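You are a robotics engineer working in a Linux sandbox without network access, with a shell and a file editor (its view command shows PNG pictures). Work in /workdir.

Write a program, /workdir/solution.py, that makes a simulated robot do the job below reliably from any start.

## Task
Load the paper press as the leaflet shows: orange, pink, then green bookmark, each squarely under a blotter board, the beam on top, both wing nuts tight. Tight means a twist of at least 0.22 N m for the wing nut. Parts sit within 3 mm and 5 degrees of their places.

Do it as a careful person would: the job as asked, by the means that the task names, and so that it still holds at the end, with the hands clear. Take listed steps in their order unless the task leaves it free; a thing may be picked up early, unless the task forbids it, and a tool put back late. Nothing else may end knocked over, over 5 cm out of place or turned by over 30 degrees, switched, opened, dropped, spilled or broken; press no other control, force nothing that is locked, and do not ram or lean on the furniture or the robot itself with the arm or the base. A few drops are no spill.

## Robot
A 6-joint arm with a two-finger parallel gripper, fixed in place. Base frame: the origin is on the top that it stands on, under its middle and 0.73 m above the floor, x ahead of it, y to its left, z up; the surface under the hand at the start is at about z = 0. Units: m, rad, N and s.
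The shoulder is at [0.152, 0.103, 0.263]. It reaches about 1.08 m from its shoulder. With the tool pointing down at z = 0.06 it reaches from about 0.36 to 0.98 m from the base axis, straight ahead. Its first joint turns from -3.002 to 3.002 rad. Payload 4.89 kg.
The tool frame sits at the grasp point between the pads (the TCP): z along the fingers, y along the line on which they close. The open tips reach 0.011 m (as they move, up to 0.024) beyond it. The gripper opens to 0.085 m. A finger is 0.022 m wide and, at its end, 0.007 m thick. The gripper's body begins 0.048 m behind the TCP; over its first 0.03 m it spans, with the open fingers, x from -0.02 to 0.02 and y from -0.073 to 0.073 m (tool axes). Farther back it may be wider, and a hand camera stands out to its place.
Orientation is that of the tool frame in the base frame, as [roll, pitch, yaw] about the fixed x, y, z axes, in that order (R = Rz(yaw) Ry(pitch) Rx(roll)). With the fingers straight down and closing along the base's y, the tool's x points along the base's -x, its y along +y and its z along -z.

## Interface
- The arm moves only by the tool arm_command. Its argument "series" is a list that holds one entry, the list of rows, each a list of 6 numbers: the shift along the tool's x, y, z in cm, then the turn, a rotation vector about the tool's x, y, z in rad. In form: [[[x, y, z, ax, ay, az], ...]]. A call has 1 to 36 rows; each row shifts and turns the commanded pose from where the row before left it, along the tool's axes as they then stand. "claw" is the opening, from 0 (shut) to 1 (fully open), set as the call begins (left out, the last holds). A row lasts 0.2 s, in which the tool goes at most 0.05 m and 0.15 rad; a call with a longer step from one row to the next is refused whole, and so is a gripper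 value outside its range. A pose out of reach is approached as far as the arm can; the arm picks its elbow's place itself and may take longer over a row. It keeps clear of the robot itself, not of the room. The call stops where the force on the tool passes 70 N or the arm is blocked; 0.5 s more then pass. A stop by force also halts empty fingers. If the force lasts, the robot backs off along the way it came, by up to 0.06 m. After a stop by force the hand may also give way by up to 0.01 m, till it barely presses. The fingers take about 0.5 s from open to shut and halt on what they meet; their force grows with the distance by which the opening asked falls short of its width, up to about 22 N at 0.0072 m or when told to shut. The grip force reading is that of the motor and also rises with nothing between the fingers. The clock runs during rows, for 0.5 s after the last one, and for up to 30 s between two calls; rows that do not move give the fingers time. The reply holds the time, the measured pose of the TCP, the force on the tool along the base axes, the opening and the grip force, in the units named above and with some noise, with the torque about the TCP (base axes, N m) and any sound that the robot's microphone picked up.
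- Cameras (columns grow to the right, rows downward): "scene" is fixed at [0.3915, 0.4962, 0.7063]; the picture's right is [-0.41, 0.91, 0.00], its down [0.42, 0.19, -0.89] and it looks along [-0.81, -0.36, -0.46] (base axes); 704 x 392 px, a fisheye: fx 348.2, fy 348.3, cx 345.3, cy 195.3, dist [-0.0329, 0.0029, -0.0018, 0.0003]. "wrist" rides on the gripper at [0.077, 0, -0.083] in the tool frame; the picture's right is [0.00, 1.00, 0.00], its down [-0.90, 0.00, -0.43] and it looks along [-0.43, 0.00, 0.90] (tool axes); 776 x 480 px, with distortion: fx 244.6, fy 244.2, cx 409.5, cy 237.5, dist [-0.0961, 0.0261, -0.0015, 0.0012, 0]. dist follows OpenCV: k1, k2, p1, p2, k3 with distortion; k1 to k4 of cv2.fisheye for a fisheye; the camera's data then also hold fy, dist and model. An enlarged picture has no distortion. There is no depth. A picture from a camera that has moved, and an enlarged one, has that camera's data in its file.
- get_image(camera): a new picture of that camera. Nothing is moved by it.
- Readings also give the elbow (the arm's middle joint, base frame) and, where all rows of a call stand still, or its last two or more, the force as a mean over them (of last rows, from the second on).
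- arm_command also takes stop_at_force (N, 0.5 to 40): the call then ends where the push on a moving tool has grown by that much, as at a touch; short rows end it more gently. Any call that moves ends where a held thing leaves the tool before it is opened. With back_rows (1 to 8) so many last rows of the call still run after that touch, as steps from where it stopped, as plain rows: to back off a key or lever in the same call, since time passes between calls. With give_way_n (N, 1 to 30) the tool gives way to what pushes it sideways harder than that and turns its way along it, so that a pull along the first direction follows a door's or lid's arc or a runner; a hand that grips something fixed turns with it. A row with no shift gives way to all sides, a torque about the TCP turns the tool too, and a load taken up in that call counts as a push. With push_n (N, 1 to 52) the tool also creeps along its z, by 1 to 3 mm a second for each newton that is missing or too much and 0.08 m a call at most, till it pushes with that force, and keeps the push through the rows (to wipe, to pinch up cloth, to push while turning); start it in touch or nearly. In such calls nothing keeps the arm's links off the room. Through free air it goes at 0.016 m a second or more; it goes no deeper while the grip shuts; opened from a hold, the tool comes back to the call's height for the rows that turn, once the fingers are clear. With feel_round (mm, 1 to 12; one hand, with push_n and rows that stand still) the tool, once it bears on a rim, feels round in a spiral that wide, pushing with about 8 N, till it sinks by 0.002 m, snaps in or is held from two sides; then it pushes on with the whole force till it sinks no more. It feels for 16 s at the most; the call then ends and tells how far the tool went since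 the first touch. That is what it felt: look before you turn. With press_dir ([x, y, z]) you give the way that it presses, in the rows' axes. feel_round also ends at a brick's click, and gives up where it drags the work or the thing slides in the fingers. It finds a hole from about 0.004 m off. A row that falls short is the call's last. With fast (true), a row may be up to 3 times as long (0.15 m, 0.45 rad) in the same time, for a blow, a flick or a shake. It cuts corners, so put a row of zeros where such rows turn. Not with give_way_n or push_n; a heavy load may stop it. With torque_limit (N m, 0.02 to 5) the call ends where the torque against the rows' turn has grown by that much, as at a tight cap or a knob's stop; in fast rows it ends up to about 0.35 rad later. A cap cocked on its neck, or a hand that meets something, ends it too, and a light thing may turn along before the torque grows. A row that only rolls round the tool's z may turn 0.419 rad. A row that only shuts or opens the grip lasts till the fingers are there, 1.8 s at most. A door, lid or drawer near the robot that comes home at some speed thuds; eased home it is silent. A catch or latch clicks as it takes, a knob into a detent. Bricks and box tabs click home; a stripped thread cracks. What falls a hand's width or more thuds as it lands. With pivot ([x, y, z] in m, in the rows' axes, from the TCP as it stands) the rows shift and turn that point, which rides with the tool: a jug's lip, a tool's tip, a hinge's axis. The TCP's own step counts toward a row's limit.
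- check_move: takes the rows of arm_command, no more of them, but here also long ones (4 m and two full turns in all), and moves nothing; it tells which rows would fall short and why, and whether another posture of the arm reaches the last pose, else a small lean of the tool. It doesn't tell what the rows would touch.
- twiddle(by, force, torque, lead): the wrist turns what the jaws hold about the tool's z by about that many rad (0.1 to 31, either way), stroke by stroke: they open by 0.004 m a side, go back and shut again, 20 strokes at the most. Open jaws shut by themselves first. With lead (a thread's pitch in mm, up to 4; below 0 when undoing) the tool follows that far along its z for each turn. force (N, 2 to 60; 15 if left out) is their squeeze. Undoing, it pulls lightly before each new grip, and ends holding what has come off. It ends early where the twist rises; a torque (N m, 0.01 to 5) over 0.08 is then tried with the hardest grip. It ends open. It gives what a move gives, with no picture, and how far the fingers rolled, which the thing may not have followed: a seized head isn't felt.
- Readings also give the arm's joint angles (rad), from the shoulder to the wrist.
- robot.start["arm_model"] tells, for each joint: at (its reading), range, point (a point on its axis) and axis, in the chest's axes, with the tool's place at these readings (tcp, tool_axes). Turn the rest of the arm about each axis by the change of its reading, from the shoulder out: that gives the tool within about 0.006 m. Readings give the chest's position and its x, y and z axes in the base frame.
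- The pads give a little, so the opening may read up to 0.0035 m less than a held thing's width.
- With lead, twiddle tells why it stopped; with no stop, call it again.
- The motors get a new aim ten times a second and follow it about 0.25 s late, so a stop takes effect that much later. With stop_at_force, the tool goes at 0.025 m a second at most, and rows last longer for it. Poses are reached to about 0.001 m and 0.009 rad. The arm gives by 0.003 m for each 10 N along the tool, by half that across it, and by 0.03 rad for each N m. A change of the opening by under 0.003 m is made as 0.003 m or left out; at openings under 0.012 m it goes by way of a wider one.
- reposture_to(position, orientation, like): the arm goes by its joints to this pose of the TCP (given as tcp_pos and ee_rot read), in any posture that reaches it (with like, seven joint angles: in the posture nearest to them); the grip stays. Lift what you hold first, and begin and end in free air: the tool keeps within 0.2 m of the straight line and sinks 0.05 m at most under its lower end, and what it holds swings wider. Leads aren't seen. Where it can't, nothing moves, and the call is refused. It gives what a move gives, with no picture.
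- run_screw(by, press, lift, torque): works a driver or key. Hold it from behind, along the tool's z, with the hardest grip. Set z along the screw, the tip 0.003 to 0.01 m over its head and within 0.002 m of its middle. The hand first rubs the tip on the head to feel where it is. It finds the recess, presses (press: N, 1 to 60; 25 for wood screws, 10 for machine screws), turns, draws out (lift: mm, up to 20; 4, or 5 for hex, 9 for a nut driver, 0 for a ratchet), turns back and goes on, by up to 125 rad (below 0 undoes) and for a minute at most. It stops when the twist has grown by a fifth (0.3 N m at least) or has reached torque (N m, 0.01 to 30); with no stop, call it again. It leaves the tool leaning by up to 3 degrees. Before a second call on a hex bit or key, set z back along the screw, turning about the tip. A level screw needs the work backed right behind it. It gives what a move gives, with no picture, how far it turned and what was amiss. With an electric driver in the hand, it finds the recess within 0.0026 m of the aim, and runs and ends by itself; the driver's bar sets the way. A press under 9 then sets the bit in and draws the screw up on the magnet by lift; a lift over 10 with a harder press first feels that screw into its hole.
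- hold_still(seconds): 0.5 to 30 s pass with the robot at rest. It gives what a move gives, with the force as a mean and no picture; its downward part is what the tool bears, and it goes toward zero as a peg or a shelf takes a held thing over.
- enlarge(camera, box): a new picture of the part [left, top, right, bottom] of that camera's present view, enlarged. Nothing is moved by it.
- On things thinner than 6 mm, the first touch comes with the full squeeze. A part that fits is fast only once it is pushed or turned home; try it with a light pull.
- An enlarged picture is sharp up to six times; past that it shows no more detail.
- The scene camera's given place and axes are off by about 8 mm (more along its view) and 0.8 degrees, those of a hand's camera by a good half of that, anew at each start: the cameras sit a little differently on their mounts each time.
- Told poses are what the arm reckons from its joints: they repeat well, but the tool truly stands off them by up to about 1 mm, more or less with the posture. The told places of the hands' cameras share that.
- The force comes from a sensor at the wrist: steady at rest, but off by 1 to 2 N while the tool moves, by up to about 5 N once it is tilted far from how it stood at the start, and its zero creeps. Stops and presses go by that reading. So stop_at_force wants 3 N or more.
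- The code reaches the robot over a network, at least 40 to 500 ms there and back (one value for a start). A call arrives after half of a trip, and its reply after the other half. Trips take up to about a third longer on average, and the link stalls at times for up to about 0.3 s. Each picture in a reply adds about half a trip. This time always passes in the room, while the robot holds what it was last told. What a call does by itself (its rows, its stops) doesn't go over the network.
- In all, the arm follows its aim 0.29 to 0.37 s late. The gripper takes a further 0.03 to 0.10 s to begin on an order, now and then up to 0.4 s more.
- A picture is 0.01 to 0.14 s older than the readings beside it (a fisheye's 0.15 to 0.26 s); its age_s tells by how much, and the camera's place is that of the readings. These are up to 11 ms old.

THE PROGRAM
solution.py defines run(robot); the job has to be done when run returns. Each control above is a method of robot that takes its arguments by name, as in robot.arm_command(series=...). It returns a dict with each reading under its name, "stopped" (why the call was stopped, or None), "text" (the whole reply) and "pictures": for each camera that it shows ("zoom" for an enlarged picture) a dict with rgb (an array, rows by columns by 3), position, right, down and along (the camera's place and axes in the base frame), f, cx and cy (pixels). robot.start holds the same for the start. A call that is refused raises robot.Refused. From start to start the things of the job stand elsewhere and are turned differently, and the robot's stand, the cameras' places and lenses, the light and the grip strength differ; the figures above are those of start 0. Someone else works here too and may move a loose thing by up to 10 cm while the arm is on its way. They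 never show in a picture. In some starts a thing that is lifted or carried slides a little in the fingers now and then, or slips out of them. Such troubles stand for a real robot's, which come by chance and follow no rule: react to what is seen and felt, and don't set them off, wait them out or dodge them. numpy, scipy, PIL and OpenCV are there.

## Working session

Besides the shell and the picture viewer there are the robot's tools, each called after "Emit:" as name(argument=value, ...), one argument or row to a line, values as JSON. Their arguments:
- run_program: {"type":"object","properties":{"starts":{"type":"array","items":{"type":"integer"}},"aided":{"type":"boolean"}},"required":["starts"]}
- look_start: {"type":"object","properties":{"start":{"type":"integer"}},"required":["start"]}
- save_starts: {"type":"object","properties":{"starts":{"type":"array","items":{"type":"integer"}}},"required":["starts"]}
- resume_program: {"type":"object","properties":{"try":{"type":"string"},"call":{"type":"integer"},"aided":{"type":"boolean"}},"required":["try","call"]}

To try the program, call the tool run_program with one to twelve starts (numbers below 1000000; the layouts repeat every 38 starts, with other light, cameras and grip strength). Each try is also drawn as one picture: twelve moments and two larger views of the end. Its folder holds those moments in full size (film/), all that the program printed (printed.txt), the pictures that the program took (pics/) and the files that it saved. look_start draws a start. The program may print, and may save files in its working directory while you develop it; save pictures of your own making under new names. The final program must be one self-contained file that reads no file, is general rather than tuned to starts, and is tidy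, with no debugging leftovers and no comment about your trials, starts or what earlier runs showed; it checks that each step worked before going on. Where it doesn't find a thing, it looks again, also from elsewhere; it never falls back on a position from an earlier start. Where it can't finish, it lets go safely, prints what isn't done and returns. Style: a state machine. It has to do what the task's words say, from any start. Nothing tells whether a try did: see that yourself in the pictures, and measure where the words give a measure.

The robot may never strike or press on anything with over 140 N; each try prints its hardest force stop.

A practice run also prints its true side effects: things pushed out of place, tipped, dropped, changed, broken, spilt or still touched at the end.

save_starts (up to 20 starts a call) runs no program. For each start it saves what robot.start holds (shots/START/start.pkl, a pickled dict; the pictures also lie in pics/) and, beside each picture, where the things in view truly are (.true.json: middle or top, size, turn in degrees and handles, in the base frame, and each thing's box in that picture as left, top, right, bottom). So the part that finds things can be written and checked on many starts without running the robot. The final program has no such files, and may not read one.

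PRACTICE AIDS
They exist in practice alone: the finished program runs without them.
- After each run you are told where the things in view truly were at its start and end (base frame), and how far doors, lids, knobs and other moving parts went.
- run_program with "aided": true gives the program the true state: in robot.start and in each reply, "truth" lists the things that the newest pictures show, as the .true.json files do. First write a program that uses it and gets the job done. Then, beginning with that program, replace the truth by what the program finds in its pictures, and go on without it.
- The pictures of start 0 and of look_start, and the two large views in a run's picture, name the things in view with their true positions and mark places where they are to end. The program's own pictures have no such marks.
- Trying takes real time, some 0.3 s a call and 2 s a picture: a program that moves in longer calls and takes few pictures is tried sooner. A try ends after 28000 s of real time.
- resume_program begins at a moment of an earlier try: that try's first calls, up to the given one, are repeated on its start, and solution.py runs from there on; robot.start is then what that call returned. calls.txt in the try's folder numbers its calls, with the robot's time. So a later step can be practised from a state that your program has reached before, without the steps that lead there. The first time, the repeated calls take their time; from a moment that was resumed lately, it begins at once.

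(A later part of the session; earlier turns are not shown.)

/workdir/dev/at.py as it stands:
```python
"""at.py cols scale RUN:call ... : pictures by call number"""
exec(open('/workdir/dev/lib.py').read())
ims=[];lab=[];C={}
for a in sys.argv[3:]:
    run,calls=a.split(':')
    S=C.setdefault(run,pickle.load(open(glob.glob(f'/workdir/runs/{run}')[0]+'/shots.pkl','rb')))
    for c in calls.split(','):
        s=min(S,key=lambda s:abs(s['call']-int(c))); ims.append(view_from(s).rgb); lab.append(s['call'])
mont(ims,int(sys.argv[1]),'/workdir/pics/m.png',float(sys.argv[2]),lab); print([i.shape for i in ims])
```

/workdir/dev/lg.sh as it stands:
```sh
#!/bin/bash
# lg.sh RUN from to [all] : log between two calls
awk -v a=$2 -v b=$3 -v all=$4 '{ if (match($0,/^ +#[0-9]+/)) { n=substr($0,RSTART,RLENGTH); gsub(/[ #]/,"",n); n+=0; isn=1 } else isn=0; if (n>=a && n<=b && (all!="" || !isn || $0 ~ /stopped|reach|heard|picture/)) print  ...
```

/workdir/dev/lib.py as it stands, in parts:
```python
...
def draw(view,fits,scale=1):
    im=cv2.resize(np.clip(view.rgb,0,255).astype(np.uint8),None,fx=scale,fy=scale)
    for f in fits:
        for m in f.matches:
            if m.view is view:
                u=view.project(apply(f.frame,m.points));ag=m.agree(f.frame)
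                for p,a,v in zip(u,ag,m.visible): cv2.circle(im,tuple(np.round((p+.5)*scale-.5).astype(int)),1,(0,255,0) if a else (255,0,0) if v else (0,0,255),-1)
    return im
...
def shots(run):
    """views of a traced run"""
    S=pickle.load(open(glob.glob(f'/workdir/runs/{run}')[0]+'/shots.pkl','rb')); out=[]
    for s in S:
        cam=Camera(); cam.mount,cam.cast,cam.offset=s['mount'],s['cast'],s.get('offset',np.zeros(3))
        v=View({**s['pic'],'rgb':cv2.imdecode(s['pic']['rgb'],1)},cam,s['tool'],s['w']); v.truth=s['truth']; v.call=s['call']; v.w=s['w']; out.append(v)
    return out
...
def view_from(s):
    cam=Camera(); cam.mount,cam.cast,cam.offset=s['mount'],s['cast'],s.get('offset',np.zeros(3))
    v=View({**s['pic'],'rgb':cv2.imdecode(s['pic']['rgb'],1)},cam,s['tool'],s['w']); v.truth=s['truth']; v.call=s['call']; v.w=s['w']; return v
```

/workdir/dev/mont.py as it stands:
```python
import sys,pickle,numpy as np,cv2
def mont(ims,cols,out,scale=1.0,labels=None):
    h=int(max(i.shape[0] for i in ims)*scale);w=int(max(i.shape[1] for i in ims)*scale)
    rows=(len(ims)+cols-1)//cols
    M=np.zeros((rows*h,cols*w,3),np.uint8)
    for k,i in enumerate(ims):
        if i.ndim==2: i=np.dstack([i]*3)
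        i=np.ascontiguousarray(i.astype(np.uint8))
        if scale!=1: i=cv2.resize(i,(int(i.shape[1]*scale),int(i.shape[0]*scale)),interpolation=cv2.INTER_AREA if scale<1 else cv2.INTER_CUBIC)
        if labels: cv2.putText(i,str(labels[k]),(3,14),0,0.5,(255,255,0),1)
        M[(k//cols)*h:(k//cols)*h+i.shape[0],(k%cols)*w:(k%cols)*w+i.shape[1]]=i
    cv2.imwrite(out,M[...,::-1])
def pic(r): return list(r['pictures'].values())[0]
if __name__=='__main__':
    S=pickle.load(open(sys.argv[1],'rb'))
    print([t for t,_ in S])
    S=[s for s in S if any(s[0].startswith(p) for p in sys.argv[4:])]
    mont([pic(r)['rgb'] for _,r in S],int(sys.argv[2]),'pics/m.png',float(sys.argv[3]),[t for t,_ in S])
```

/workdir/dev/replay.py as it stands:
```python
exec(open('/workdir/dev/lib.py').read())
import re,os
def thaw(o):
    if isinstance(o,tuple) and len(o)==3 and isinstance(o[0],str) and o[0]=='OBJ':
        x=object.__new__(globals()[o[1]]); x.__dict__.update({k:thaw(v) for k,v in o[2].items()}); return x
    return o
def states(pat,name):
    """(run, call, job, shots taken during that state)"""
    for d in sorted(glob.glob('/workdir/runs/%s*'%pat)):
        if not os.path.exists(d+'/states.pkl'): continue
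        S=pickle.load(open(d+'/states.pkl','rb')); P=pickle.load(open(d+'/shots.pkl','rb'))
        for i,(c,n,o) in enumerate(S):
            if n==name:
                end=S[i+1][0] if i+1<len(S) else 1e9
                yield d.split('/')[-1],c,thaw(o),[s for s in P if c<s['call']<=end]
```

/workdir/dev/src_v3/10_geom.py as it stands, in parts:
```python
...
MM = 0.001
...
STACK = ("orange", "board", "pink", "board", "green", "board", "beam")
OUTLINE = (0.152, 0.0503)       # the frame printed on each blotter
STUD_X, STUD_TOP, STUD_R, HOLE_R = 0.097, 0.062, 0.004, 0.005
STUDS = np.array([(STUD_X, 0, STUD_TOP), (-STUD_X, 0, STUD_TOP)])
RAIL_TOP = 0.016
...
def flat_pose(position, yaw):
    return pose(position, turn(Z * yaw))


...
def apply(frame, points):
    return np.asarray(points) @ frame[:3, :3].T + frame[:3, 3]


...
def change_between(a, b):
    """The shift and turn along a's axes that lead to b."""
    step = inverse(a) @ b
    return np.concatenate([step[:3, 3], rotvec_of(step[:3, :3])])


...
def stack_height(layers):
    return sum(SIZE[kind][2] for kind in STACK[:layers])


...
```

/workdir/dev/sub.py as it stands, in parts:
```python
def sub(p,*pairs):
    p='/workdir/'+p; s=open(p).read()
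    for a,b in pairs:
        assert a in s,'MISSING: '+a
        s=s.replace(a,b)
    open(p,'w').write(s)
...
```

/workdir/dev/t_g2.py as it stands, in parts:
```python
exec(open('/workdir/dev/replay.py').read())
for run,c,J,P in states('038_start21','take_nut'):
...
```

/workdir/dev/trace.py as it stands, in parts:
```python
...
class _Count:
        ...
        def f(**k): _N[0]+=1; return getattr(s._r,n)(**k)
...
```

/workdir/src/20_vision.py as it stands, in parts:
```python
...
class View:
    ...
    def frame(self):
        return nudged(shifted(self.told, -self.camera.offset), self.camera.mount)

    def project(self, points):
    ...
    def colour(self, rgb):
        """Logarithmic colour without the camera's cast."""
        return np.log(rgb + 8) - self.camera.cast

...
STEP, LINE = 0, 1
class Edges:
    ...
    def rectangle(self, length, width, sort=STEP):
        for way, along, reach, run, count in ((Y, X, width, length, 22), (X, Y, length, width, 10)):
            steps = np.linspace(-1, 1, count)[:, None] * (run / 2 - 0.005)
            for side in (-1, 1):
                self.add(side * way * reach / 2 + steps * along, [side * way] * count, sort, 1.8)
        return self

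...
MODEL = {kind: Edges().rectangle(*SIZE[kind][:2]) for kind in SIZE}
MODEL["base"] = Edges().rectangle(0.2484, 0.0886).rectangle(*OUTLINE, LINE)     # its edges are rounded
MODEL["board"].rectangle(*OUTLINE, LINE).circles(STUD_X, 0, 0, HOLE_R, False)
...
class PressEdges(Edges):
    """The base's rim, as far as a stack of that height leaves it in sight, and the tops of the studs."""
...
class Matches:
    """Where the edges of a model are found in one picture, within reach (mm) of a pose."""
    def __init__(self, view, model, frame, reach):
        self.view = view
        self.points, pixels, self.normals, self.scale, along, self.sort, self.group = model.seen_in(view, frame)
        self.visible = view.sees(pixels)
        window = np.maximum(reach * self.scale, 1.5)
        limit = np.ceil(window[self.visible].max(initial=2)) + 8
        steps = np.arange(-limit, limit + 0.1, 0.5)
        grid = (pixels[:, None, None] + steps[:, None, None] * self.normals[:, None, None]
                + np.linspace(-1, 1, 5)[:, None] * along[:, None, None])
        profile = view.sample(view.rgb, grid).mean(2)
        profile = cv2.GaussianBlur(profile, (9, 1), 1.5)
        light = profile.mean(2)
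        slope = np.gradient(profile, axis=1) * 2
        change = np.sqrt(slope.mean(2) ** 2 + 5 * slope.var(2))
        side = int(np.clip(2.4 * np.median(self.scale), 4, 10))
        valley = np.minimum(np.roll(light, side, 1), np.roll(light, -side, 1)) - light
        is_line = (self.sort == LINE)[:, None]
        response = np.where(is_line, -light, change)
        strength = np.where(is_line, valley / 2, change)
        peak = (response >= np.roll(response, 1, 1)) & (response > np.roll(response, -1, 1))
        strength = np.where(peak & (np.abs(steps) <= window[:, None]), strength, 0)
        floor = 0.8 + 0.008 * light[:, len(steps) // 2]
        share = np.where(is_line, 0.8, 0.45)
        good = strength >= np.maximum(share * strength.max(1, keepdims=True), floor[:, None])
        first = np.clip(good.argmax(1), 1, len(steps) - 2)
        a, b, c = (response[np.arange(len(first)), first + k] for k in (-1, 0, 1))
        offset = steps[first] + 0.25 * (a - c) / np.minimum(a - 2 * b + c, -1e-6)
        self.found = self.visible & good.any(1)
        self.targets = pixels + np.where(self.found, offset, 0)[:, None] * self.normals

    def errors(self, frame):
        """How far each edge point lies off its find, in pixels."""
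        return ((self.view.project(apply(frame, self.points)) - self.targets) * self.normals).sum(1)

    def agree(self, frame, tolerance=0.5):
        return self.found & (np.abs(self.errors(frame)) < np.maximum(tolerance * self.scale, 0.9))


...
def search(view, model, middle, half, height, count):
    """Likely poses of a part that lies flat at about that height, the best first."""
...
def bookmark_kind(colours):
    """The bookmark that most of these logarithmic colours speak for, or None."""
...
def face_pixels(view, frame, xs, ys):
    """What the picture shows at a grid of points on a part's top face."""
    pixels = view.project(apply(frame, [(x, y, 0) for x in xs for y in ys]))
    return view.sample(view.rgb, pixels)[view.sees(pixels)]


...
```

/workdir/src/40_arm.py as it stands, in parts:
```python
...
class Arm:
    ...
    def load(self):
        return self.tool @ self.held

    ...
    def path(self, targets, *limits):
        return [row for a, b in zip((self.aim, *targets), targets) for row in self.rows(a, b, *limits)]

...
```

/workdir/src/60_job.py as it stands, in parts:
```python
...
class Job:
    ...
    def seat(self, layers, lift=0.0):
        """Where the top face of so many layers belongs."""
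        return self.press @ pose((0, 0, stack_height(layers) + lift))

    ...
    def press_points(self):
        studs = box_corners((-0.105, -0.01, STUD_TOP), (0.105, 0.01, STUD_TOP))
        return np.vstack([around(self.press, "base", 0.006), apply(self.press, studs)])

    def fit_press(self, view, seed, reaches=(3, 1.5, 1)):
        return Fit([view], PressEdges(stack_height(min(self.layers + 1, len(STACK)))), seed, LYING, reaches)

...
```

```bash
cd /workdir && dev/lg.sh 042_start39 100 128; dev/lg.sh 042_start49 242 292; dev/lg.sh 042_start64 320 340; python dev/at.py 3 0.6 042_start39:104 042_start49:221,252,255,281 042_start64:329,332,335 042_start73:195
```

```text
 #100 t177.3 (240.8 -545.1 50.9|-0.2 0.6 87.7) w50.0 g15.0 F[ 0.  -0.2  0.8] Tz0.010 q6 0.13 stopped in row 4: FORCE
 < lay_part check_layer  (0.1s)
== STATE check_layer at call 102
> check_layer
 #104 picture 32
 < check_press View (241.7 -544.8 29.5|0.0 0.0 87.8) (0.1s)
 < is_outlined True  (0.0s)
 < is_seated False  (0.3s)
 ! check_layer SETBACK the orange bookmark does not lie in its place
== STATE recover at call 104
> recover
> release
 < release None  (0.0s)
 < recover choose  (0.0s)
== STATE find_part at call 106
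> find_part
> inspect orange (241.7 -544.8 31.5|0.0 0.0 87.8)
 #108 picture 33
 #110 picture 34
 #111 picture 35
 < find_parts []  (1.8s)
 < inspect None  (2.0s)
 #113 picture 36
 < find_parts []  (3.1s)
 #115 picture 37
 < find_parts [(284.5 -270.4 5.3|0.0 0.0 86.1)]  (2.9s)
> inspect orange (284.5 -270.4 5.3|0.0 0.0 86.1)
 #117 picture 38
 #119 picture 39
 #120 picture 40
 < find_parts []  (2.3s)
 < inspect None  (2.9s)
 #122 picture 41
 < find_parts []  (2.8s)
 #124 picture 42
 < find_parts []  (2.9s)
 #126 picture 43
 < find_parts []  (2.7s)
 ! find_part SETBACK the orange bookmark was not found
== STATE recover at call 126
> recover
> release
 < release None  (0.0s)
 < recover choose  (0.0s)
== STATE find_part at call 128
> find_part
 #242 picture 74
 < measure_held 0.0002 (0.1 -0.1 13.5|-0.1 -0.1 0.0) (0.0s)
 < carry_part lay_part  (0.1s)
== STATE lay_part at call 242
> lay_part
> thread_part
> align 0.0440 [0. 0. 0.] (152.0 -441.5 125.5|0.0 0.0 90.7) (257.3 -439.9 125.5|0.1 0.0 90.8)
 #244 picture 75
 < measure_held 0.0003 (0.1 -0.3 13.6|-0.0 0.0 0.0) (0.0s)
 < align None  (0.0s)
 #246 picture 76
 < measure_held 0.0002 (0.1 -0.1 13.5|-0.0 -0.0 0.0) (0.1s)
 < thread_part None  (0.1s)
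 #247 t434.0 (257.9 -440.0 83.1|-0.2 0.2 90.7) w56.0 g20.7 F[0.4 0.2 0.1] Tz0.010 q6 0.13 stopped in row 9: FORCE
 < lay_part check_layer  (0.1s)
== STATE check_layer at call 250
> check_layer
 #252 picture 77
 #253 picture 78
 #255 picture 79
 #256 picture 80
 #258 picture 81
 #259 picture 82
 ! check_press SETBACK the press is not to be seen
 ! check_layer SETBACK the press is not to be seen
== STATE recover at call 259
> recover
> release
 < release None  (0.0s)
 < recover choose  (0.0s)
== STATE find_part at call 261
> find_part
> inspect board (384.2 -716.3 24.2|-0.2 -0.1 93.9)
 #263 picture 83
 #265 picture 84
 #266 picture 85
 < find_parts []  (1.9s)
 < inspect None  (2.6s)
 #268 picture 86
 < find_parts [(257.5 -440.2 59.7|0.0 0.0 90.6)]  (4.2s)
> inspect board (257.5 -440.2 59.7|0.0 0.0 90.6)
 #270 picture 87
 #272 picture 88
 < inspect (257.2 -440.0 60.1|0.0 0.0 90.6)  (0.2s)
 < find_part take_part  (7.0s)
== STATE take_part at call 272
> take_part
 #279 picture 89
 < measure_held 0.0004 (-0.3 -0.3 12.7|0.1 -0.1 0.1) (0.9s)
 < take_part carry_part  (1.0s)
== STATE carry_part at call 279
> carry_part
> carry (268.3 -447.9 76.0|0.0 0.0 92.9)
 < way_clear True  (0.0s)
 < carry None  (0.0s)
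 #283 picture 90
 < is_outlined False  (0.0s)
 < press_is_unchanged False  (0.0s)
 ! carry_part SETBACK the press is not as it was left
== STATE recover at call 283
> recover
 < recover put_back  (0.0s)
== STATE put_back at call 283
> put_back
 #284 t488.5 (267.3 -448.9 86.6|0.7 0.5 93.0) w56.0 g20.1 F[-0.7  0.  -0.2] Tz0.020 q6 0.11 stopped in row 3: FORCE
 < put_back review_stack  (0.0s)
== STATE review_stack at call 286
> review_stack
 #288 picture 91
 #289 picture 92
 #291 picture 93
 < check_press View (265.6 -445.2 30.0|0.0 0.0 92.7) (1.0s)
 < is_seated False  (0.0s)
 < review_stack choose  (1.1s)
== STATE find_part at call 291
> find_part
> inspect green (265.6 -445.2 52.0|0.0 0.0 92.7)
 #322 picture 95
 < measure_held 0.0019 (-0.1 -0.3 10.3|-0.5 -0.9 0.2) (0.1s)
 < align None  (0.8s)
 #324 picture 96
 < measure_held 0.0004 (-0.1 -0.4 10.1|-0.5 -1.0 0.2) (0.1s)
 < thread_part None  (0.9s)
 #325 t484.0 (251.8 -594.0 86.4|0.6 0.2 87.9) w44.0 g34.9 F[-0.8  0.3  0.5] Tz-0.010 q6 0.14 stopped in row 9: FORCE
 < lay_part check_layer  (0.9s)
== STATE check_layer at call 327
> check_layer
 #329 picture 97
 #330 picture 98
 #332 picture 99
 #333 picture 100
 #335 picture 101
 #336 picture 102
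 ! check_press SETBACK the press is not to be seen
 ! check_layer SETBACK the press is not to be seen
== STATE recover at call 336
> recover
> release
 < release None  (0.0s)
 < recover choose  (0.0s)
== STATE find_part at call 338
> find_part
> inspect beam (415.6 -580.4 25.9|0.0 0.0 90.4)
 #340 picture 103
[(481, 776, 3), (481, 776, 3), (481, 776, 3), (481, 776, 3), (481, 776, 3), (481, 776, 3), (481, 776, 3), (481, 776, 3), (481, 776, 3)]
```

View /workdir/pics/m.png

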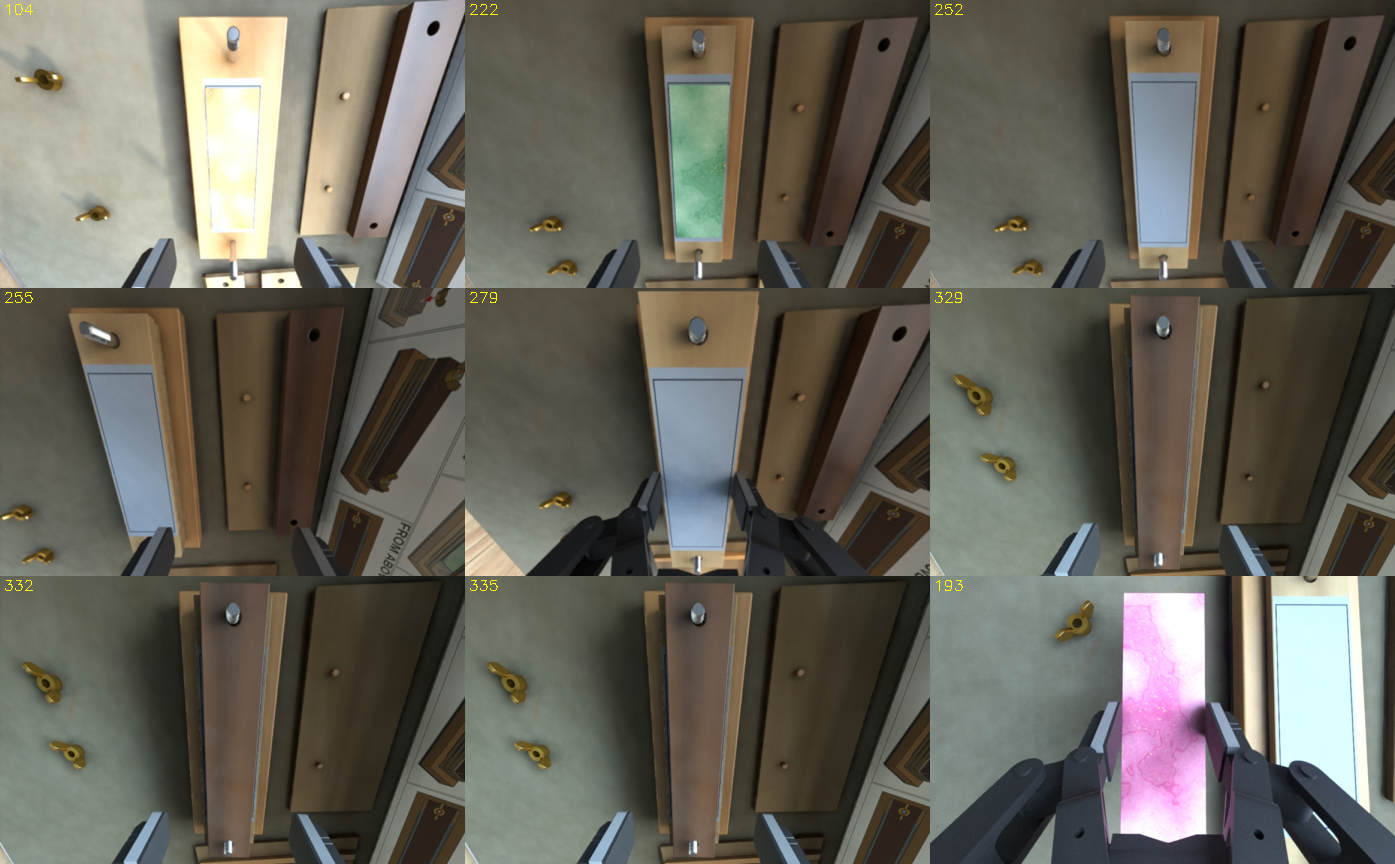

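```bash
cd /workdir && cat > dev/t_press.py <<'E'
exec(open('/workdir/dev/replay.py').read())
rows=[]
for pat in sys.argv[1:]:
  for run,c,job,P in states(pat,'check_layer'):
    if not P: continue
    v=view_from(P[0]); f=job.fit_press(v,job.press)
    e=change_between(job.press,f.frame)
    rows.append((f.score,run,c,job.layers,f.sides,e[:2]*1e3,np.degrees(e[5])))
rows.sort(key=lambda r:r[0])
for r in rows[:40]: print('%.2f'%r[0],*r[1:6],'%.2f'%r[6])
print(len(rows))
E
python dev/t_press.py 042 041 040 039 038
```

```text
0.56 042_start64 327 6 [1.   0.09 0.33 0.67] [-0.25  0.  ] 0.04
0.58 042_start49 250 5 [1.   0.05 0.42 0.83] [ 0.18 -0.47] 0.02
0.58 042_start64 288 5 [1.   0.09 0.42 0.75] [-0.45 -0.37] 0.02
0.63 042_start70 388 6 [0.   0.86 1.   1.  ] [-0.24  0.7 ] -0.28
0.64 042_start42 142 1 [0.05 1.   1.   0.58 0.75] [-0.29  0.13] -0.01
0.64 038_start12 176 3 [0.23 0.91 1.   0.58 0.58] [-0.23  0.04] -0.07
0.64 038_start12 235 5 [0.32 0.95 0.25 0.92] [0.3  0.45] -0.14
0.64 042_start70 361 5 [0.86 0.27 0.71 0.75] [ 0.33 -0.02] -0.01
0.66 042_start49 220 4 [1.   0.14 1.   0.42 0.92] [-0.06  0.06] -0.00
0.66 042_start64 237 3 [1.   0.09 1.   0.67 0.75] [ 0.02 -0.38] 0.02
0.66 042_start64 264 4 [1.   0.09 1.   0.67 0.75] [0.32 0.3 ] 0.02
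0.67 042_start56 409 6 [1.   0.23 0.58 0.83] [ 0.14 -0.17] -0.01
0.67 042_start70 309 4 [0.82 0.36 0.56 0.92] [-0.17 -0.39] 0.04
0.67 038_start27 300 6 [0.73 0.45 0.67 0.83] [-0.12 -0.05] -0.06
0.67 038_start5 262 6 [0.32 0.91 0.58 0.83] [0.16 0.38] -0.05
0.68 038_start12 206 4 [0.18 0.86 1.   0.83 0.75] [-0.04  0.  ] 0.03
0.68 042_start42 255 5 [0.45 0.77 0.75 0.75] [-0.2   0.27] -0.11
0.68 038_start27 275 5 [0.64 0.59 0.67 0.83] [-0.02 -0.3 ] 0.07
0.68 042_start49 104 0 [1.   0.14 1.   1.   0.5  0.75] [ 0.03 -0.27] 0.01
0.69 042_start49 184 3 [1.   0.14 1.   0.58 0.92] [-0.24 -0.16] -0.02
0.69 038_start12 267 6 [0.45 0.95 0.33 0.92] [-0.38 -0.12] -0.04
0.71 042_start60 269 6 [1.   0.23 0.67 1.  ] [-0.31 -0.26] 0.05
0.71 038_start21 435 5 [1.   0.45 0.67 0.58] [ 0.18 -0.22] -0.01
0.72 038_start7 243 5 [0.64 0.86 0.5  0.75] [0.13 0.12] 0.08
0.72 042_start49 152 2 [1.   0.27 1.   0.5  1.  ] [ 0.28 -0.03] -0.02
0.72 038_start17 222 3 [1.   0.32 1.   0.75 0.67] [0.11 0.1 ] 0.03
0.73 042_start70 287 3 [0.86 0.36 1.   0.67 0.92] [-0.36  0.33] 0.02
0.74 042_start49 129 1 [0.82 0.55 1.   0.5  0.92] [-0.08  0.28] 0.05
0.74 038_start12 147 2 [0.55 1.   1.   0.33 0.75] [0.23 0.28] -0.04
0.75 042_start41 274 6 [0.59 0.95 0.58 0.75] [-0.19  0.04] -0.02
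0.75 042_start56 377 5 [1.   0.55 0.5  0.83] [-0.21  0.13] 0.09
0.75 042_start73 321 6 [1.   0.45 0.5  1.  ] [ 0.22 -0.2 ] -0.02
0.75 038_start21 463 6 [1.   0.5  0.58 0.83] [-0.36  0.1 ] 0.07
0.76 038_start27 222 3 [0.59 0.82 1.   0.67 0.83] [-0.    0.06] 0.11
0.76 042_start41 247 5 [0.59 0.95 0.67 0.75] [-0.07  0.19] 0.11
0.76 038_start5 234 5 [0.5  0.95 0.67 0.92] [-0.18  0.17] 0.02
0.76 038_start7 267 6 [0.64 0.82 0.67 0.92] [-0.23 -0.06] -0.07
0.78 042_start73 196 2 [0.91 0.45 1.   0.67 1.  ] [-0.13 -0.26] 0.11
0.78 042_start73 252 4 [0.95 0.45 1.   0.58 1.  ] [-0.19  0.02] 0.02
0.78 038_start27 246 4 [0.55 0.95 1.   0.58 0.83] [0.16 0.39] -0.05
128
```

```bash
cd /workdir && cat > dev/t_press2.py <<'E'
exec(open('/workdir/dev/replay.py').read())
want={('042_start64',327),('042_start49',250),('042_start70',388),('042_start42',142),('038_start12',235),('042_start56',409)}
ims=[]
for pat in ('042','038'):
  for run,c,job,P in states(pat,'check_layer'):
    if (run,c) not in want: continue
    v=view_from(P[0]); f=job.fit_press(v,job.press)
    m=Matches(v,PressEdges(stack_height(min(job.layers+1,7))),f.frame,2.5)
    e=m.errors(f.frame)/m.scale
    print(run,c,[ (g,int((m.group==g).sum()),int((m.found&(m.group==g)).sum()),round(float(np.median(e[m.found&(m.group==g)])),2)) for g in np.unique(m.group) if (m.found&(m.group==g)).any()])
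    im=draw(v,[f],2); p=v.project(job.press_points())*2
    ims.append(im[:, int(p[:,0].min())-10:int(p[:,0].min())+400])
mont(ims,6,'/workdir/pics/m.png',0.8)
E
python dev/t_press2.py
```

```text
042_start42 142 [(np.int64(0), 22, 22, -0.7), (np.int64(1), 22, 22, -0.11), (np.int64(2), 2, 2, -0.54), (np.int64(3), 10, 10, -0.11), (np.int64(4), 12, 12, -0.01), (np.int64(5), 12, 12, -0.23)]
042_start49 250 [(np.int64(0), 22, 22, -0.16), (np.int64(1), 22, 22, -1.14), (np.int64(2), 2, 2, -0.5), (np.int64(3), 2, 2, -0.23), (np.int64(4), 12, 12, -0.06), (np.int64(5), 12, 12, -0.21)]
042_start56 409 [(np.int64(0), 22, 22, -0.15), (np.int64(1), 22, 22, -0.68), (np.int64(2), 2, 2, -0.25), (np.int64(3), 2, 2, 0.01), (np.int64(4), 12, 12, 0.15), (np.int64(5), 12, 12, -0.16)]
042_start64 327 [(np.int64(0), 22, 22, -0.19), (np.int64(1), 22, 22, -0.86), (np.int64(2), 2, 2, -0.12), (np.int64(3), 2, 2, -0.1), (np.int64(4), 12, 12, 0.06), (np.int64(5), 12, 12, -0.03)]
042_start70 388 [(np.int64(0), 22, 22, -0.73), (np.int64(1), 22, 22, -0.28), (np.int64(2), 2, 2, -0.31), (np.int64(3), 2, 2, 0.06), (np.int64(4), 12, 7, 0.39), (np.int64(5), 12, 12, 0.07)]
038_start12 235 [(np.int64(0), 22, 22, -0.09), (np.int64(1), 22, 22, 0.02), (np.int64(2), 2, 2, -0.7), (np.int64(3), 2, 2, 0.13), (np.int64(4), 12, 11, 0.63), (np.int64(5), 12, 12, 0.01)]
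```

View /workdir/pics/m.png

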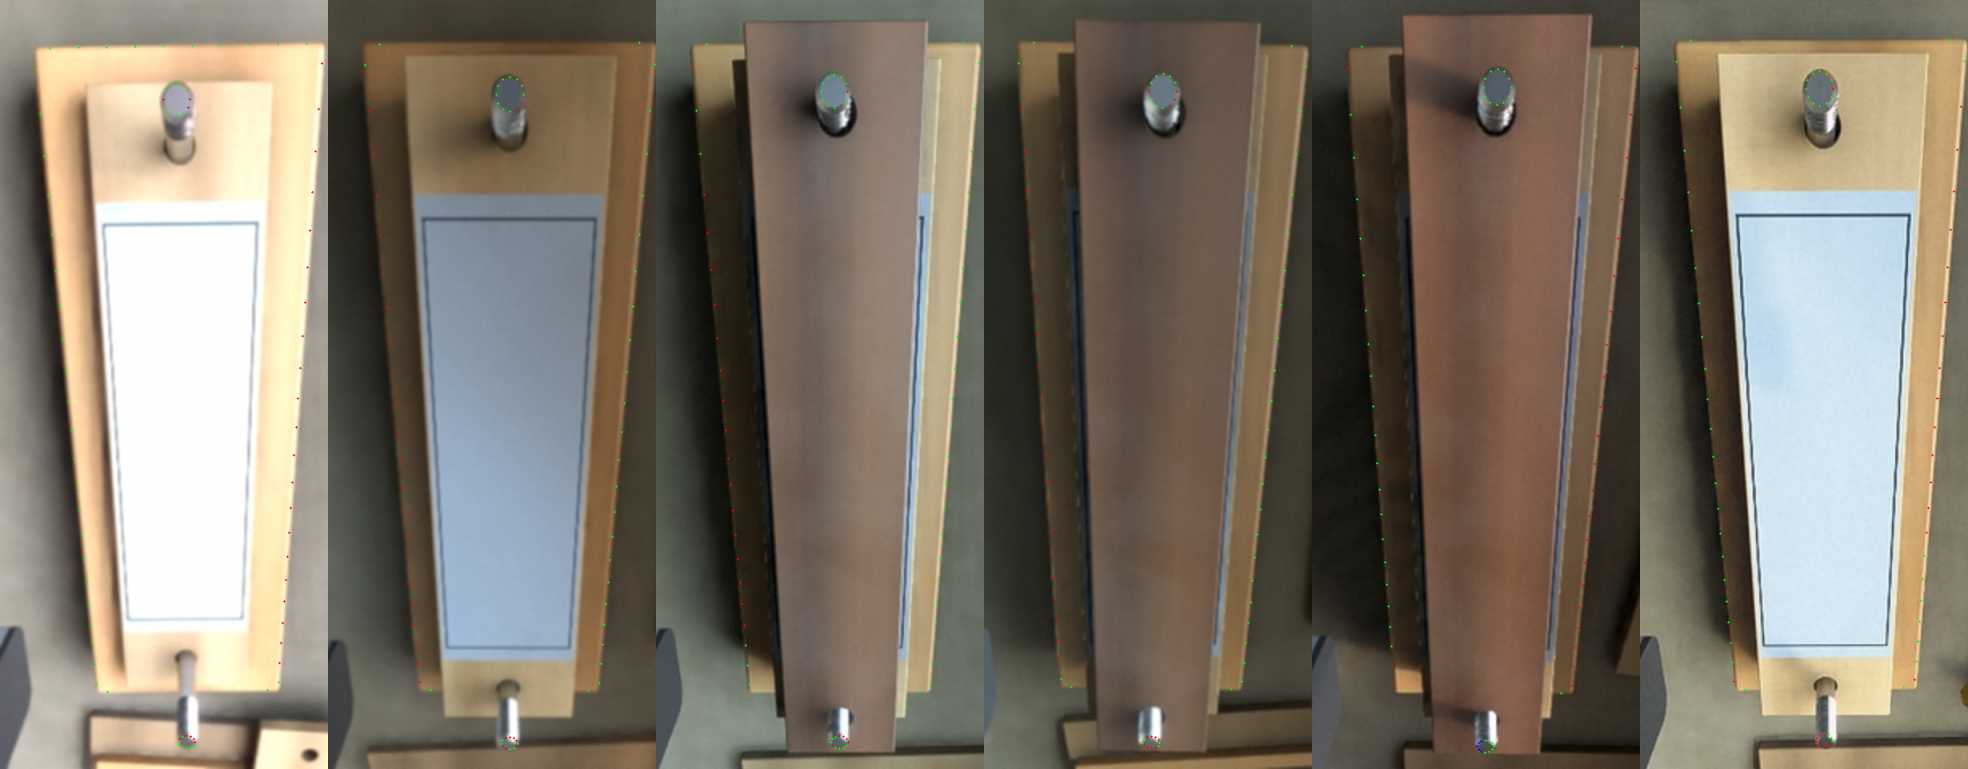

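```bash
cd /workdir && cat > dev/t_press3.py <<'E'
exec(open('/workdir/dev/replay.py').read())
import collections
R=collections.defaultdict(list)
for pat in sys.argv[1:]:
  for run,c,job,P in states(pat,'check_layer'):
    if not P: continue
    v=view_from(P[0]); f=job.fit_press(v,job.press)
    m=Matches(v,PressEdges(stack_height(min(job.layers+1,7))),f.frame,2.5)
    e=m.errors(f.frame)/m.scale
    g=[float(np.median(e[m.found&(m.group==g)])) if (m.found&(m.group==g)).any() else np.nan for g in range(6)]
    R[run].append([g[0]+g[1],g[2],g[3],g[4],g[5]])
for r,v in R.items(): print(r,np.nanmedian(v,0),np.nanmin(v,0)[0].round(2),np.nanmax(v,0)[0].round(2))
E
python dev/t_press3.py 042 041 040 039 038 2>/dev/null
```

```text
042_start39 [-0.43  0.12 -0.04  0.41  0.07] -0.43 -0.43
042_start41 [-0.59 -0.28  0.01  0.04 -0.38] -0.69 -0.54
042_start42 [-0.72 -0.15 -0.11  0.07 -0.16] -0.97 -0.55
042_start49 [-1.01 -0.51 -0.14 -0.19 -0.08] -1.3 -0.9
042_start56 [-0.44 -0.23 -0.   -0.08 -0.08] -0.84 -0.18
042_start60 [-0.62  0.06 -0.1   0.14  0.1 ] -0.99 -0.44
042_start64 [-1.   -0.21 -0.1   0.06 -0.06] -1.12 -0.52
042_start68 [-0.48  0.09 -0.09  0.09  0.07] -0.67 -0.3
042_start70 [-0.94 -0.4  -0.03  0.31  0.07] -1.01 -0.26
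042_start73 [-0.41 -0.26 -0.15  0.04  0.04] -0.52 0.46
042_start74 [-0.36  0.02 -0.05 -0.05  0.06] -0.45 -0.21
042_start75 [-0.15  0.5  -0.01  0.16 -0.47] -0.37 -0.08
038_start12 [-0.07 -0.43  0.03  0.35 -0.02] -0.48 0.86
038_start17 [-0.7  -0.06  0.01  0.01 -0.29] -0.83 -0.18
038_start21 [-0.62 -0.23  0.04  0.22 -0.49] -0.79 -0.54
038_start24 [-0.4  -0.11 -0.08 -0.19  0.05] -0.49 -0.27
038_start27 [-0.63 -0.27 -0.04  0.06 -0.09] -0.86 -0.37
038_start5 [-0.61 -0.13 -0.    0.08 -0.26] -0.74 -0.43
038_start7 [-0.39 -0.16  0.11  0.07 -0.33] -0.76 -0.23
```

```bash
cd /workdir && cp -r src dev/src_v4 && cat dev/sub.py && sed -i 's/rectangle(0.2484, 0.0886)/rectangle(*BASE_RIM)/' src/20_vision.py && python - <<'E'
import re
p='/workdir/src/10_geom.py'; s=open(p).read()
s=s.replace('''OUTLINE = (0.152, 0.0503)       # the frame printed on each blotter
''','''OUTLINE = (0.152, 0.0503)       # the frame printed on each blotter
BASE_RIM = (0.2488, 0.0892)     # where the base's rounded edges show
''')
open(p,'w').write(s)
p='/workdir/src/20_vision.py'; s=open(p).read()
s=s.replace("rectangle(*OUTLINE, LINE)     # its edges are rounded","rectangle(*OUTLINE, LINE)")
open(p,'w').write(s)
E
cat > dev/t_press4.py <<'E'
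exec(open('/workdir/dev/replay.py').read())
good=[];bad=[]
def feat(f):
    m=f.matches[0]; out=[]
    for tol in (0.5,0.8):
        a=m.agree(f.frame,tol)
        sh=[a[m.group==g].sum()/max(m.visible[m.group==g].sum(),1) for g in range(6)]
        ends=a[m.group>=2].sum()/max(m.visible[m.group>=2].sum(),1)
        out+=[a.sum()/m.visible.sum(),min(sh[:2]),ends]
    return out
for pat in sys.argv[1:]:
  for run,c,job,P in states(pat,'check_layer'):
    if not P: continue
    v=view_from(P[0]); f=job.fit_press(v,job.press)
    good.append((feat(f),run,c,job.layers))
    for d in ((5,0,0),(-5,0,0),(8,0,0),(-8,0,0),(12,0,0),(-12,0,0),(25,0,0),(-25,0,0),(0,6,0),(0,-6,0),(0,14,0),(0,-14,0),(0,0,4),(0,0,-4)):
        g=job.fit_press(v,f.frame@flat_pose((d[0]*MM,d[1]*MM,0),np.radians(d[2])))
        if np.abs(apply(g.frame,STUDS)-apply(f.frame,STUDS)).max()>0.0015: bad.append((feat(g),run,c,d))
G=np.array([g[0] for g in good]);B=np.array([g[0] for g in bad])
for q in (0,1,5,50): print('good',q,np.percentile(G,q,0))
for q in (100,99,95,50): print('bad',q,np.percentile(B,q,0))
for k in (2,5):
  for r in sorted(good,key=lambda r:r[0][k])[:5]: print(np.array(r[0]),*r[1:])
  for r in sorted(bad,key=lambda r:-r[0][k])[:5]: print(' bad',np.array(r[0]),*r[1:])
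E
python dev/t_press4.py 042 041 040 039 038 2>/dev/null
```

```text
def sub(p,*pairs):
    p='/workdir/'+p; s=open(p).read()
    for a,b in pairs:
        assert a in s,'MISSING: '+a
        s=s.replace(a,b)
    open(p,'w').write(s)
def between(p,a,b,new):
    """replace from marker a up to (not incl.) marker b"""
    p='/workdir/'+p; s=open(p).read(); i=s.index(a); j=s.index(b,i) if b else len(s)
    open(p,'w').write(s[:i]+new+s[j:])
good 0 [0.68 0.41 0.58 0.81 0.55 0.71]
good 1 [0.77 0.5  0.64 0.82 0.56 0.76]
good 5 [0.81 0.68 0.67 0.85 0.77 0.78]
good 50 [0.89 0.95 0.81 0.94 1.   0.89]
bad 100 [0.91 1.   0.72 0.94 1.   0.86]
bad 99 [0.83 1.   0.66 0.88 1.   0.74]
bad 95 [0.79 0.95 0.58 0.83 1.   0.67]
bad 50 [0.6  0.86 0.34 0.66 0.9  0.42]
[0.8  0.95 0.58 0.9  1.   0.78] 038_start21 327 1
[0.82 0.95 0.64 0.9  1.   0.78] 038_start21 349 2
[0.68 0.41 0.64 0.88 0.95 0.71] 042_start49 250 5
[0.85 0.95 0.64 0.9  1.   0.75] 042_start64 288 5
[0.85 1.   0.67 0.91 1.   0.81] 042_start42 142 1
 bad [0.45 0.09 0.72 0.54 0.09 0.83] 038_start12 147 (0, -6, 0)
 bad [0.39 0.   0.72 0.39 0.   0.72] 042_start70 257 (0, 6, 0)
 bad [0.46 0.18 0.72 0.61 0.45 0.72] 038_start7 155 (0, 14, 0)
 bad [0.8  0.71 0.71 0.91 0.95 0.79] 042_start64 288 (25, 0, 0)
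 bad [0.91 0.95 0.71 0.94 0.95 0.86] 042_start70 361 (25, 0, 0)
[0.68 0.41 0.64 0.88 0.95 0.71] 042_start49 250 5
[0.85 0.95 0.64 0.9  1.   0.75] 042_start64 288 5
[0.84 0.95 0.7  0.89 1.   0.77] 038_start7 105 0
[0.84 0.95 0.67 0.9  1.   0.78] 038_start12 123 1
[0.86 0.95 0.72 0.9  1.   0.78] 038_start12 147 2
 bad [0.91 0.95 0.71 0.94 0.95 0.86] 042_start70 361 (25, 0, 0)
 bad [0.33 0.05 0.68 0.43 0.05 0.84] 038_start5 151 (0, 6, 0)
 bad [0.79 0.91 0.58 0.91 0.95 0.84] 042_start74 169 (-8, 0, 0)
 bad [0.79 0.91 0.58 0.91 0.95 0.84] 042_start74 169 (-12, 0, 0)
 bad [0.45 0.09 0.72 0.54 0.09 0.83] 038_start12 147 (0, -6, 0)
```

```bash
cd /workdir && cat > dev/moved.py <<'E'
"""what moved without the hand near it, from the truth lists in aided runs"""
exec(open('/workdir/dev/lib.py').read())
import os,collections
for pat in sys.argv[1:]:
  for d in sorted(glob.glob('/workdir/runs/%s*'%pat)):
    if not os.path.exists(d+'/shots.pkl'): continue
    try: P=pickle.load(open(d+'/shots.pkl','rb'))
    except Exception: continue
    if not isinstance(P,list) or not P or 'call' not in P[0]: continue
    last={}
    L=open(d+'/log.txt').read()
    import re
    first=re.search(r'STATE take_\w+ at call (\d+)',L); first=int(first[1]) if first else 0
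    out=[]
    for s in P:
        for t in s['truth'] or []:
            if t['name'] in ('blotter board','wing nut'): continue
            c=np.array(t['centre'][:2]); n=t['name']
            if n in last and np.linalg.norm(c-last[n])>0.008 and (s['call']<=first or 'bookmark' not in n and n!='press beam'): out.append((s['call'],n,np.round((c-last[n])*1e3)))
            last[n]=c
    if out: print(d.split('/')[-1],first,out)
E
python dev/moved.py 02 03 04 2>&1 | cut -c1-260 | tail -40; python - <<'E'
import pickle
P=pickle.load(open('/workdir/runs/042_start73/shots.pkl','rb'))
print({t['name'] for s in P for t in s['truth'] or []})
print(P[3]['truth'][0])
E
```

```text
035_start4 32 [(293, 'beam rest', array([40., -2.])), (341, 'beam rest', array([16., -1.])), (341, 'press leaflet', array([13.,  0.]))]
036_start8 30 [(574, 'blotter rest', array([ 1., 12.])), (592, 'blotter rest', array([ 1., 10.]))]
038_start21 32 [(73, 'beam rest', array([ 0., -8.]))]
042_start49 32 [(283, 'press base', array([ 9., -5.]))]
{'beam rest', 'shirt basket', 'wing nut', 'blotter rest', 'press beam', 'green bookmark', 'orange t-shirt', 'orange bookmark', 'bookmark rest', 'pink bookmark', 'press leaflet', 'blotter board', 'press base'}
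{'name': 'press base', 'centre': [0.242, -0.595, 0.046], 'size': [0.25, 0.09, 0.092], 'yaw': -87.0, 'tilt': 0, 'foot_top_z': [0.0, 0.092]}
```

```bash
cd /workdir && cat > dev/moved2.py <<'E'
"""things seen at a new place (near the table) before any grip was closed near their old place"""
exec(open('/workdir/dev/lib.py').read())
import os,re
n=0
for pat in sys.argv[1:]:
  for d in sorted(glob.glob('/workdir/runs/%s*'%pat)):
    if not os.path.exists(d+'/shots.pkl') or not os.path.exists(d+'/log.txt'): continue
    try: P=pickle.load(open(d+'/shots.pkl','rb'))
    except Exception: continue
    if not isinstance(P,list) or not P or 'call' not in P[0] or P[0]['call']>0: continue
    n+=1
    L=open(d+'/log.txt').read()
    T=np.array([[float(x) for x in m] for m in re.findall(r'#(\d+) t[\d.]+ \(([-\d.]+) ([-\d.]+) ([-\d.]+)\|',L)])
    known={}; out=[]
    for s in P:
        for t in s['truth'] or []:
            c=np.array(t['centre'])*1e3; K=known.setdefault(t['name'],[])
            if any(np.linalg.norm(c[:2]-k[:2])<8 for k in K): continue
            cap={'blotter board':3,'wing nut':2}.get(t['name'],1)
            if len(K)>=cap:
                low=T[(T[:,0]<=s['call'])&(T[:,3]<70)]
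                near=[k for k in K if np.linalg.norm(c[:2]-k[:2])<130]
                if near and not any((np.linalg.norm(low[:,1:3]-k[:2],axis=1)<80).any() for k in near) : out.append((s['call'],t['name'],np.round(c-near[0])))
            K.append(c)
    if out: print(d.split('/')[-1],out[:3])
print(n,'runs')
E
python dev/moved2.py 01 02 03 04 2>&1 | cut -c1-260 | tail -40
```

```text
014_start0 [(35, 'orange bookmark', array([ 110.,   27., -112.]))]
016_start11 [(34, 'orange bookmark', array([106.,  13., -82.])), (54, 'blotter board', array([105.,  13., -23.]))]
016_start14 [(32, 'orange bookmark', array([106.,  14., -80.]))]
018_start11 [(38, 'orange bookmark', array([104.,  12., -82.])), (60, 'blotter board', array([106.,  14., -24.])), (82, 'pink bookmark', array([106.,  12., -72.]))]
018_start14 [(36, 'orange bookmark', array([106.,  14., -81.])), (61, 'blotter board', array([106.,  15., -23.])), (84, 'pink bookmark', array([106.,  14., -71.]))]
018_start5 [(33, 'orange bookmark', array([105.,  12., -81.])), (55, 'blotter board', array([106.,  13., -23.])), (77, 'pink bookmark', array([105.,  12., -72.]))]
020_start28 [(45, 'wing nut', array([-92., -71.,  -1.]))]
032_start1 [(49, 'wing nut', array([-94.,  -4.,   2.]))]
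032_start11 [(48, 'wing nut', array([ -20., -112.,    2.]))]
033_start0 [(183, 'blotter board', array([-67.,  49., -12.]))]
033_start1 [(52, 'wing nut', array([-123.,   36.,    2.]))]
035_start28 [(48, 'wing nut', array([-93.,  28.,  -1.])), (287, 'green bookmark', array([8., 1., 0.]))]
035_start4 [(311, 'press leaflet', array([11.,  1.,  0.])), (341, 'press leaflet', array([24.,  1.,  1.]))]
036_start15 [(404, 'wing nut', array([32., -3., -1.]))]
036_start20 [(100, 'wing nut', array([-8., -2.,  0.]))]
036_start8 [(476, 'wing nut', array([ 35., -28.,   0.]))]
038_start1 [(49, 'wing nut', array([-94.,  -1.,   2.]))]
038_start11 [(48, 'wing nut', array([ -20., -111.,    2.]))]
038_start21 [(73, 'beam rest', array([ 0., -8.,  0.]))]
038_start27 [(49, 'wing nut', array([-1., 14., -9.]))]
038_start3 [(48, 'wing nut', array([-80., -47.,   2.]))]
038_start5 [(48, 'wing nut', array([-108.,  -27.,    2.]))]
65 runs
```

```bash
cd /workdir && python - <<'E'
exec(open('dev/sub.py').read())
sub('src/20_vision.py',("""        self.found = self.visible & good.any(1)
""","""        self.found = self.visible & good.any(1)
        self.contrast = strength[np.arange(len(first)), first] / floor
"""))
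E
cat > dev/t_press4.py <<'E'
exec(open('/workdir/dev/replay.py').read())
good=[];bad=[]
def feat(f):
    m=f.matches[0]; out=[]
    for tol,k in ((0.8,1),(0.8,2),(0.8,3),(0.8,5)):
        a=m.agree(f.frame,tol)&(m.contrast>k)
        sh=[a[m.group==g].sum()/max(m.visible[m.group==g].sum(),1) for g in range(6)]
        ends=a[m.group>=2].sum()/max(m.visible[m.group>=2].sum(),1)
        out+=[np.mean(sh[:2]),ends]
    return out
for pat in sys.argv[1:]:
  for run,c,job,P in states(pat,'check_layer'):
    if not P: continue
    v=view_from(P[0]); f=job.fit_press(v,job.press)
    good.append((feat(f),run,c,job.layers))
    for d in ((5,0,0),(-5,0,0),(8,0,0),(-8,0,0),(12,0,0),(-12,0,0),(25,0,0),(-25,0,0),(50,0,0),(-50,0,0)):
        g=job.fit_press(v,f.frame@flat_pose((d[0]*MM,d[1]*MM,0),np.radians(d[2])))
        if np.abs(apply(g.frame,STUDS)-apply(f.frame,STUDS)).max()>0.002: bad.append((feat(g),run,c,d,np.round(change_between(f.frame,g.frame)[:2]*1e3)))
G=np.array([g[0] for g in good]);B=np.array([g[0] for g in bad])
for q in (0,1,5,50): print('good',q,np.percentile(G,q,0))
for q in (100,99,95,50): print('bad',q,np.percentile(B,q,0))
for k in (5,):
  for r in sorted(good,key=lambda r:r[0][k])[:5]: print(np.array(r[0]),*r[1:])
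  for r in sorted(bad,key=lambda r:-r[0][k])[:8]: print(' bad',np.array(r[0]),*r[1:])
E
python dev/t_press4.py 042 041 040 039 038 2>/dev/null
```

```text
good 0 [0.77 0.71 0.73 0.71 0.68 0.71 0.68 0.57]
good 1 [0.77 0.76 0.73 0.75 0.71 0.73 0.69 0.65]
good 5 [0.84 0.78 0.84 0.78 0.84 0.75 0.84 0.71]
good 50 [1.   0.89 1.   0.89 1.   0.87 1.   0.84]
bad 100 [1.   0.86 1.   0.79 1.   0.79 1.   0.79]
bad 99 [1.   0.73 1.   0.67 1.   0.64 1.   0.58]
bad 95 [1.   0.64 1.   0.57 1.   0.53 1.   0.48]
bad 50 [0.95 0.36 0.95 0.27 0.95 0.27 0.95 0.21]
[0.98 0.71 0.98 0.71 0.98 0.71 0.98 0.57] 042_start49 250 5
[0.98 0.78 0.98 0.75 0.98 0.72 0.98 0.67] 038_start7 187 3
[1.   0.81 1.   0.75 1.   0.75 1.   0.75] 042_start41 146 1
[1.   0.79 1.   0.79 1.   0.75 1.   0.71] 042_start41 247 5
[1.   0.79 1.   0.79 1.   0.75 1.   0.68] 042_start41 274 6
 bad [0.95 0.79 0.95 0.79 0.95 0.79 0.95 0.64] 042_start41 247 (25, 0, 0) [24. -0.]
 bad [0.97 0.86 0.97 0.79 0.97 0.79 0.97 0.79] 042_start70 361 (25, 0, 0) [25.  0.]
 bad [0.93 0.83 0.93 0.79 0.93 0.76 0.93 0.72] 042_start75 131 (-8, 0, 0) [-9. -0.]
 bad [0.86 0.79 0.86 0.79 0.86 0.71 0.86 0.57] 042_start49 250 (25, 0, 0) [24. -0.]
 bad [0.95 0.79 0.95 0.79 0.95 0.71 0.95 0.57] 042_start64 288 (25, 0, 0) [25. -0.]
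 bad [0.95 0.71 0.95 0.71 0.95 0.71 0.95 0.64] 038_start17 222 (25, 0, 0) [24.  0.]
 bad [0.95 0.79 0.95 0.71 0.95 0.71 0.95 0.64] 038_start5 234 (25, 0, 0) [24. -0.]
 bad [0.95 0.84 0.95 0.74 0.95 0.71 0.95 0.65] 042_start74 169 (-8, 0, 0) [-9. -0.]
```

```bash
cd /workdir && cat > dev/t_col.py <<'E'
exec(open('/workdir/dev/replay.py').read())
for run,c,job,P in states('042_start39','check_layer'):
    v=view_from(P[0]); job.press=job.fit_press(v,job.press).frame
    px=face_pixels(v,job.seat(1),np.linspace(-0.068, 0.068, 15), np.linspace(-0.018, 0.018, 5))
    print(v.camera.cast); print(np.round(px[np.argsort(px[:,2])][::3]).astype(int).tolist())
    print(bookmark_kind(v.colour(px)))
E
python dev/t_col.py; python dev/at.py 3 0.6 042_start39:83,93,104,110,113,115
```

```text
[ 0.03  0.03 -0.05]
[[255, 255, 193], [255, 254, 201], [254, 254, 204], [255, 255, 206], [255, 255, 208], [254, 255, 210], [255, 254, 213], [255, 255, 217], [255, 255, 220], [254, 254, 223], [255, 255, 228], [254, 254, 231], [254, 253, 233], [255, 255, 237], [254, 253, 239], [255, 255, 240], [255, 255, 241], [255, 255, 243], [255, 254, 245], [255, 254, 247], [255, 255, 250], [255, 255, 252], [255, 255, 254], [255, 255, 254], [255, 255, 255]]
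None
[(481, 776, 3), (481, 776, 3), (481, 776, 3), (481, 776, 3), (481, 776, 3), (481, 776, 3)]
```

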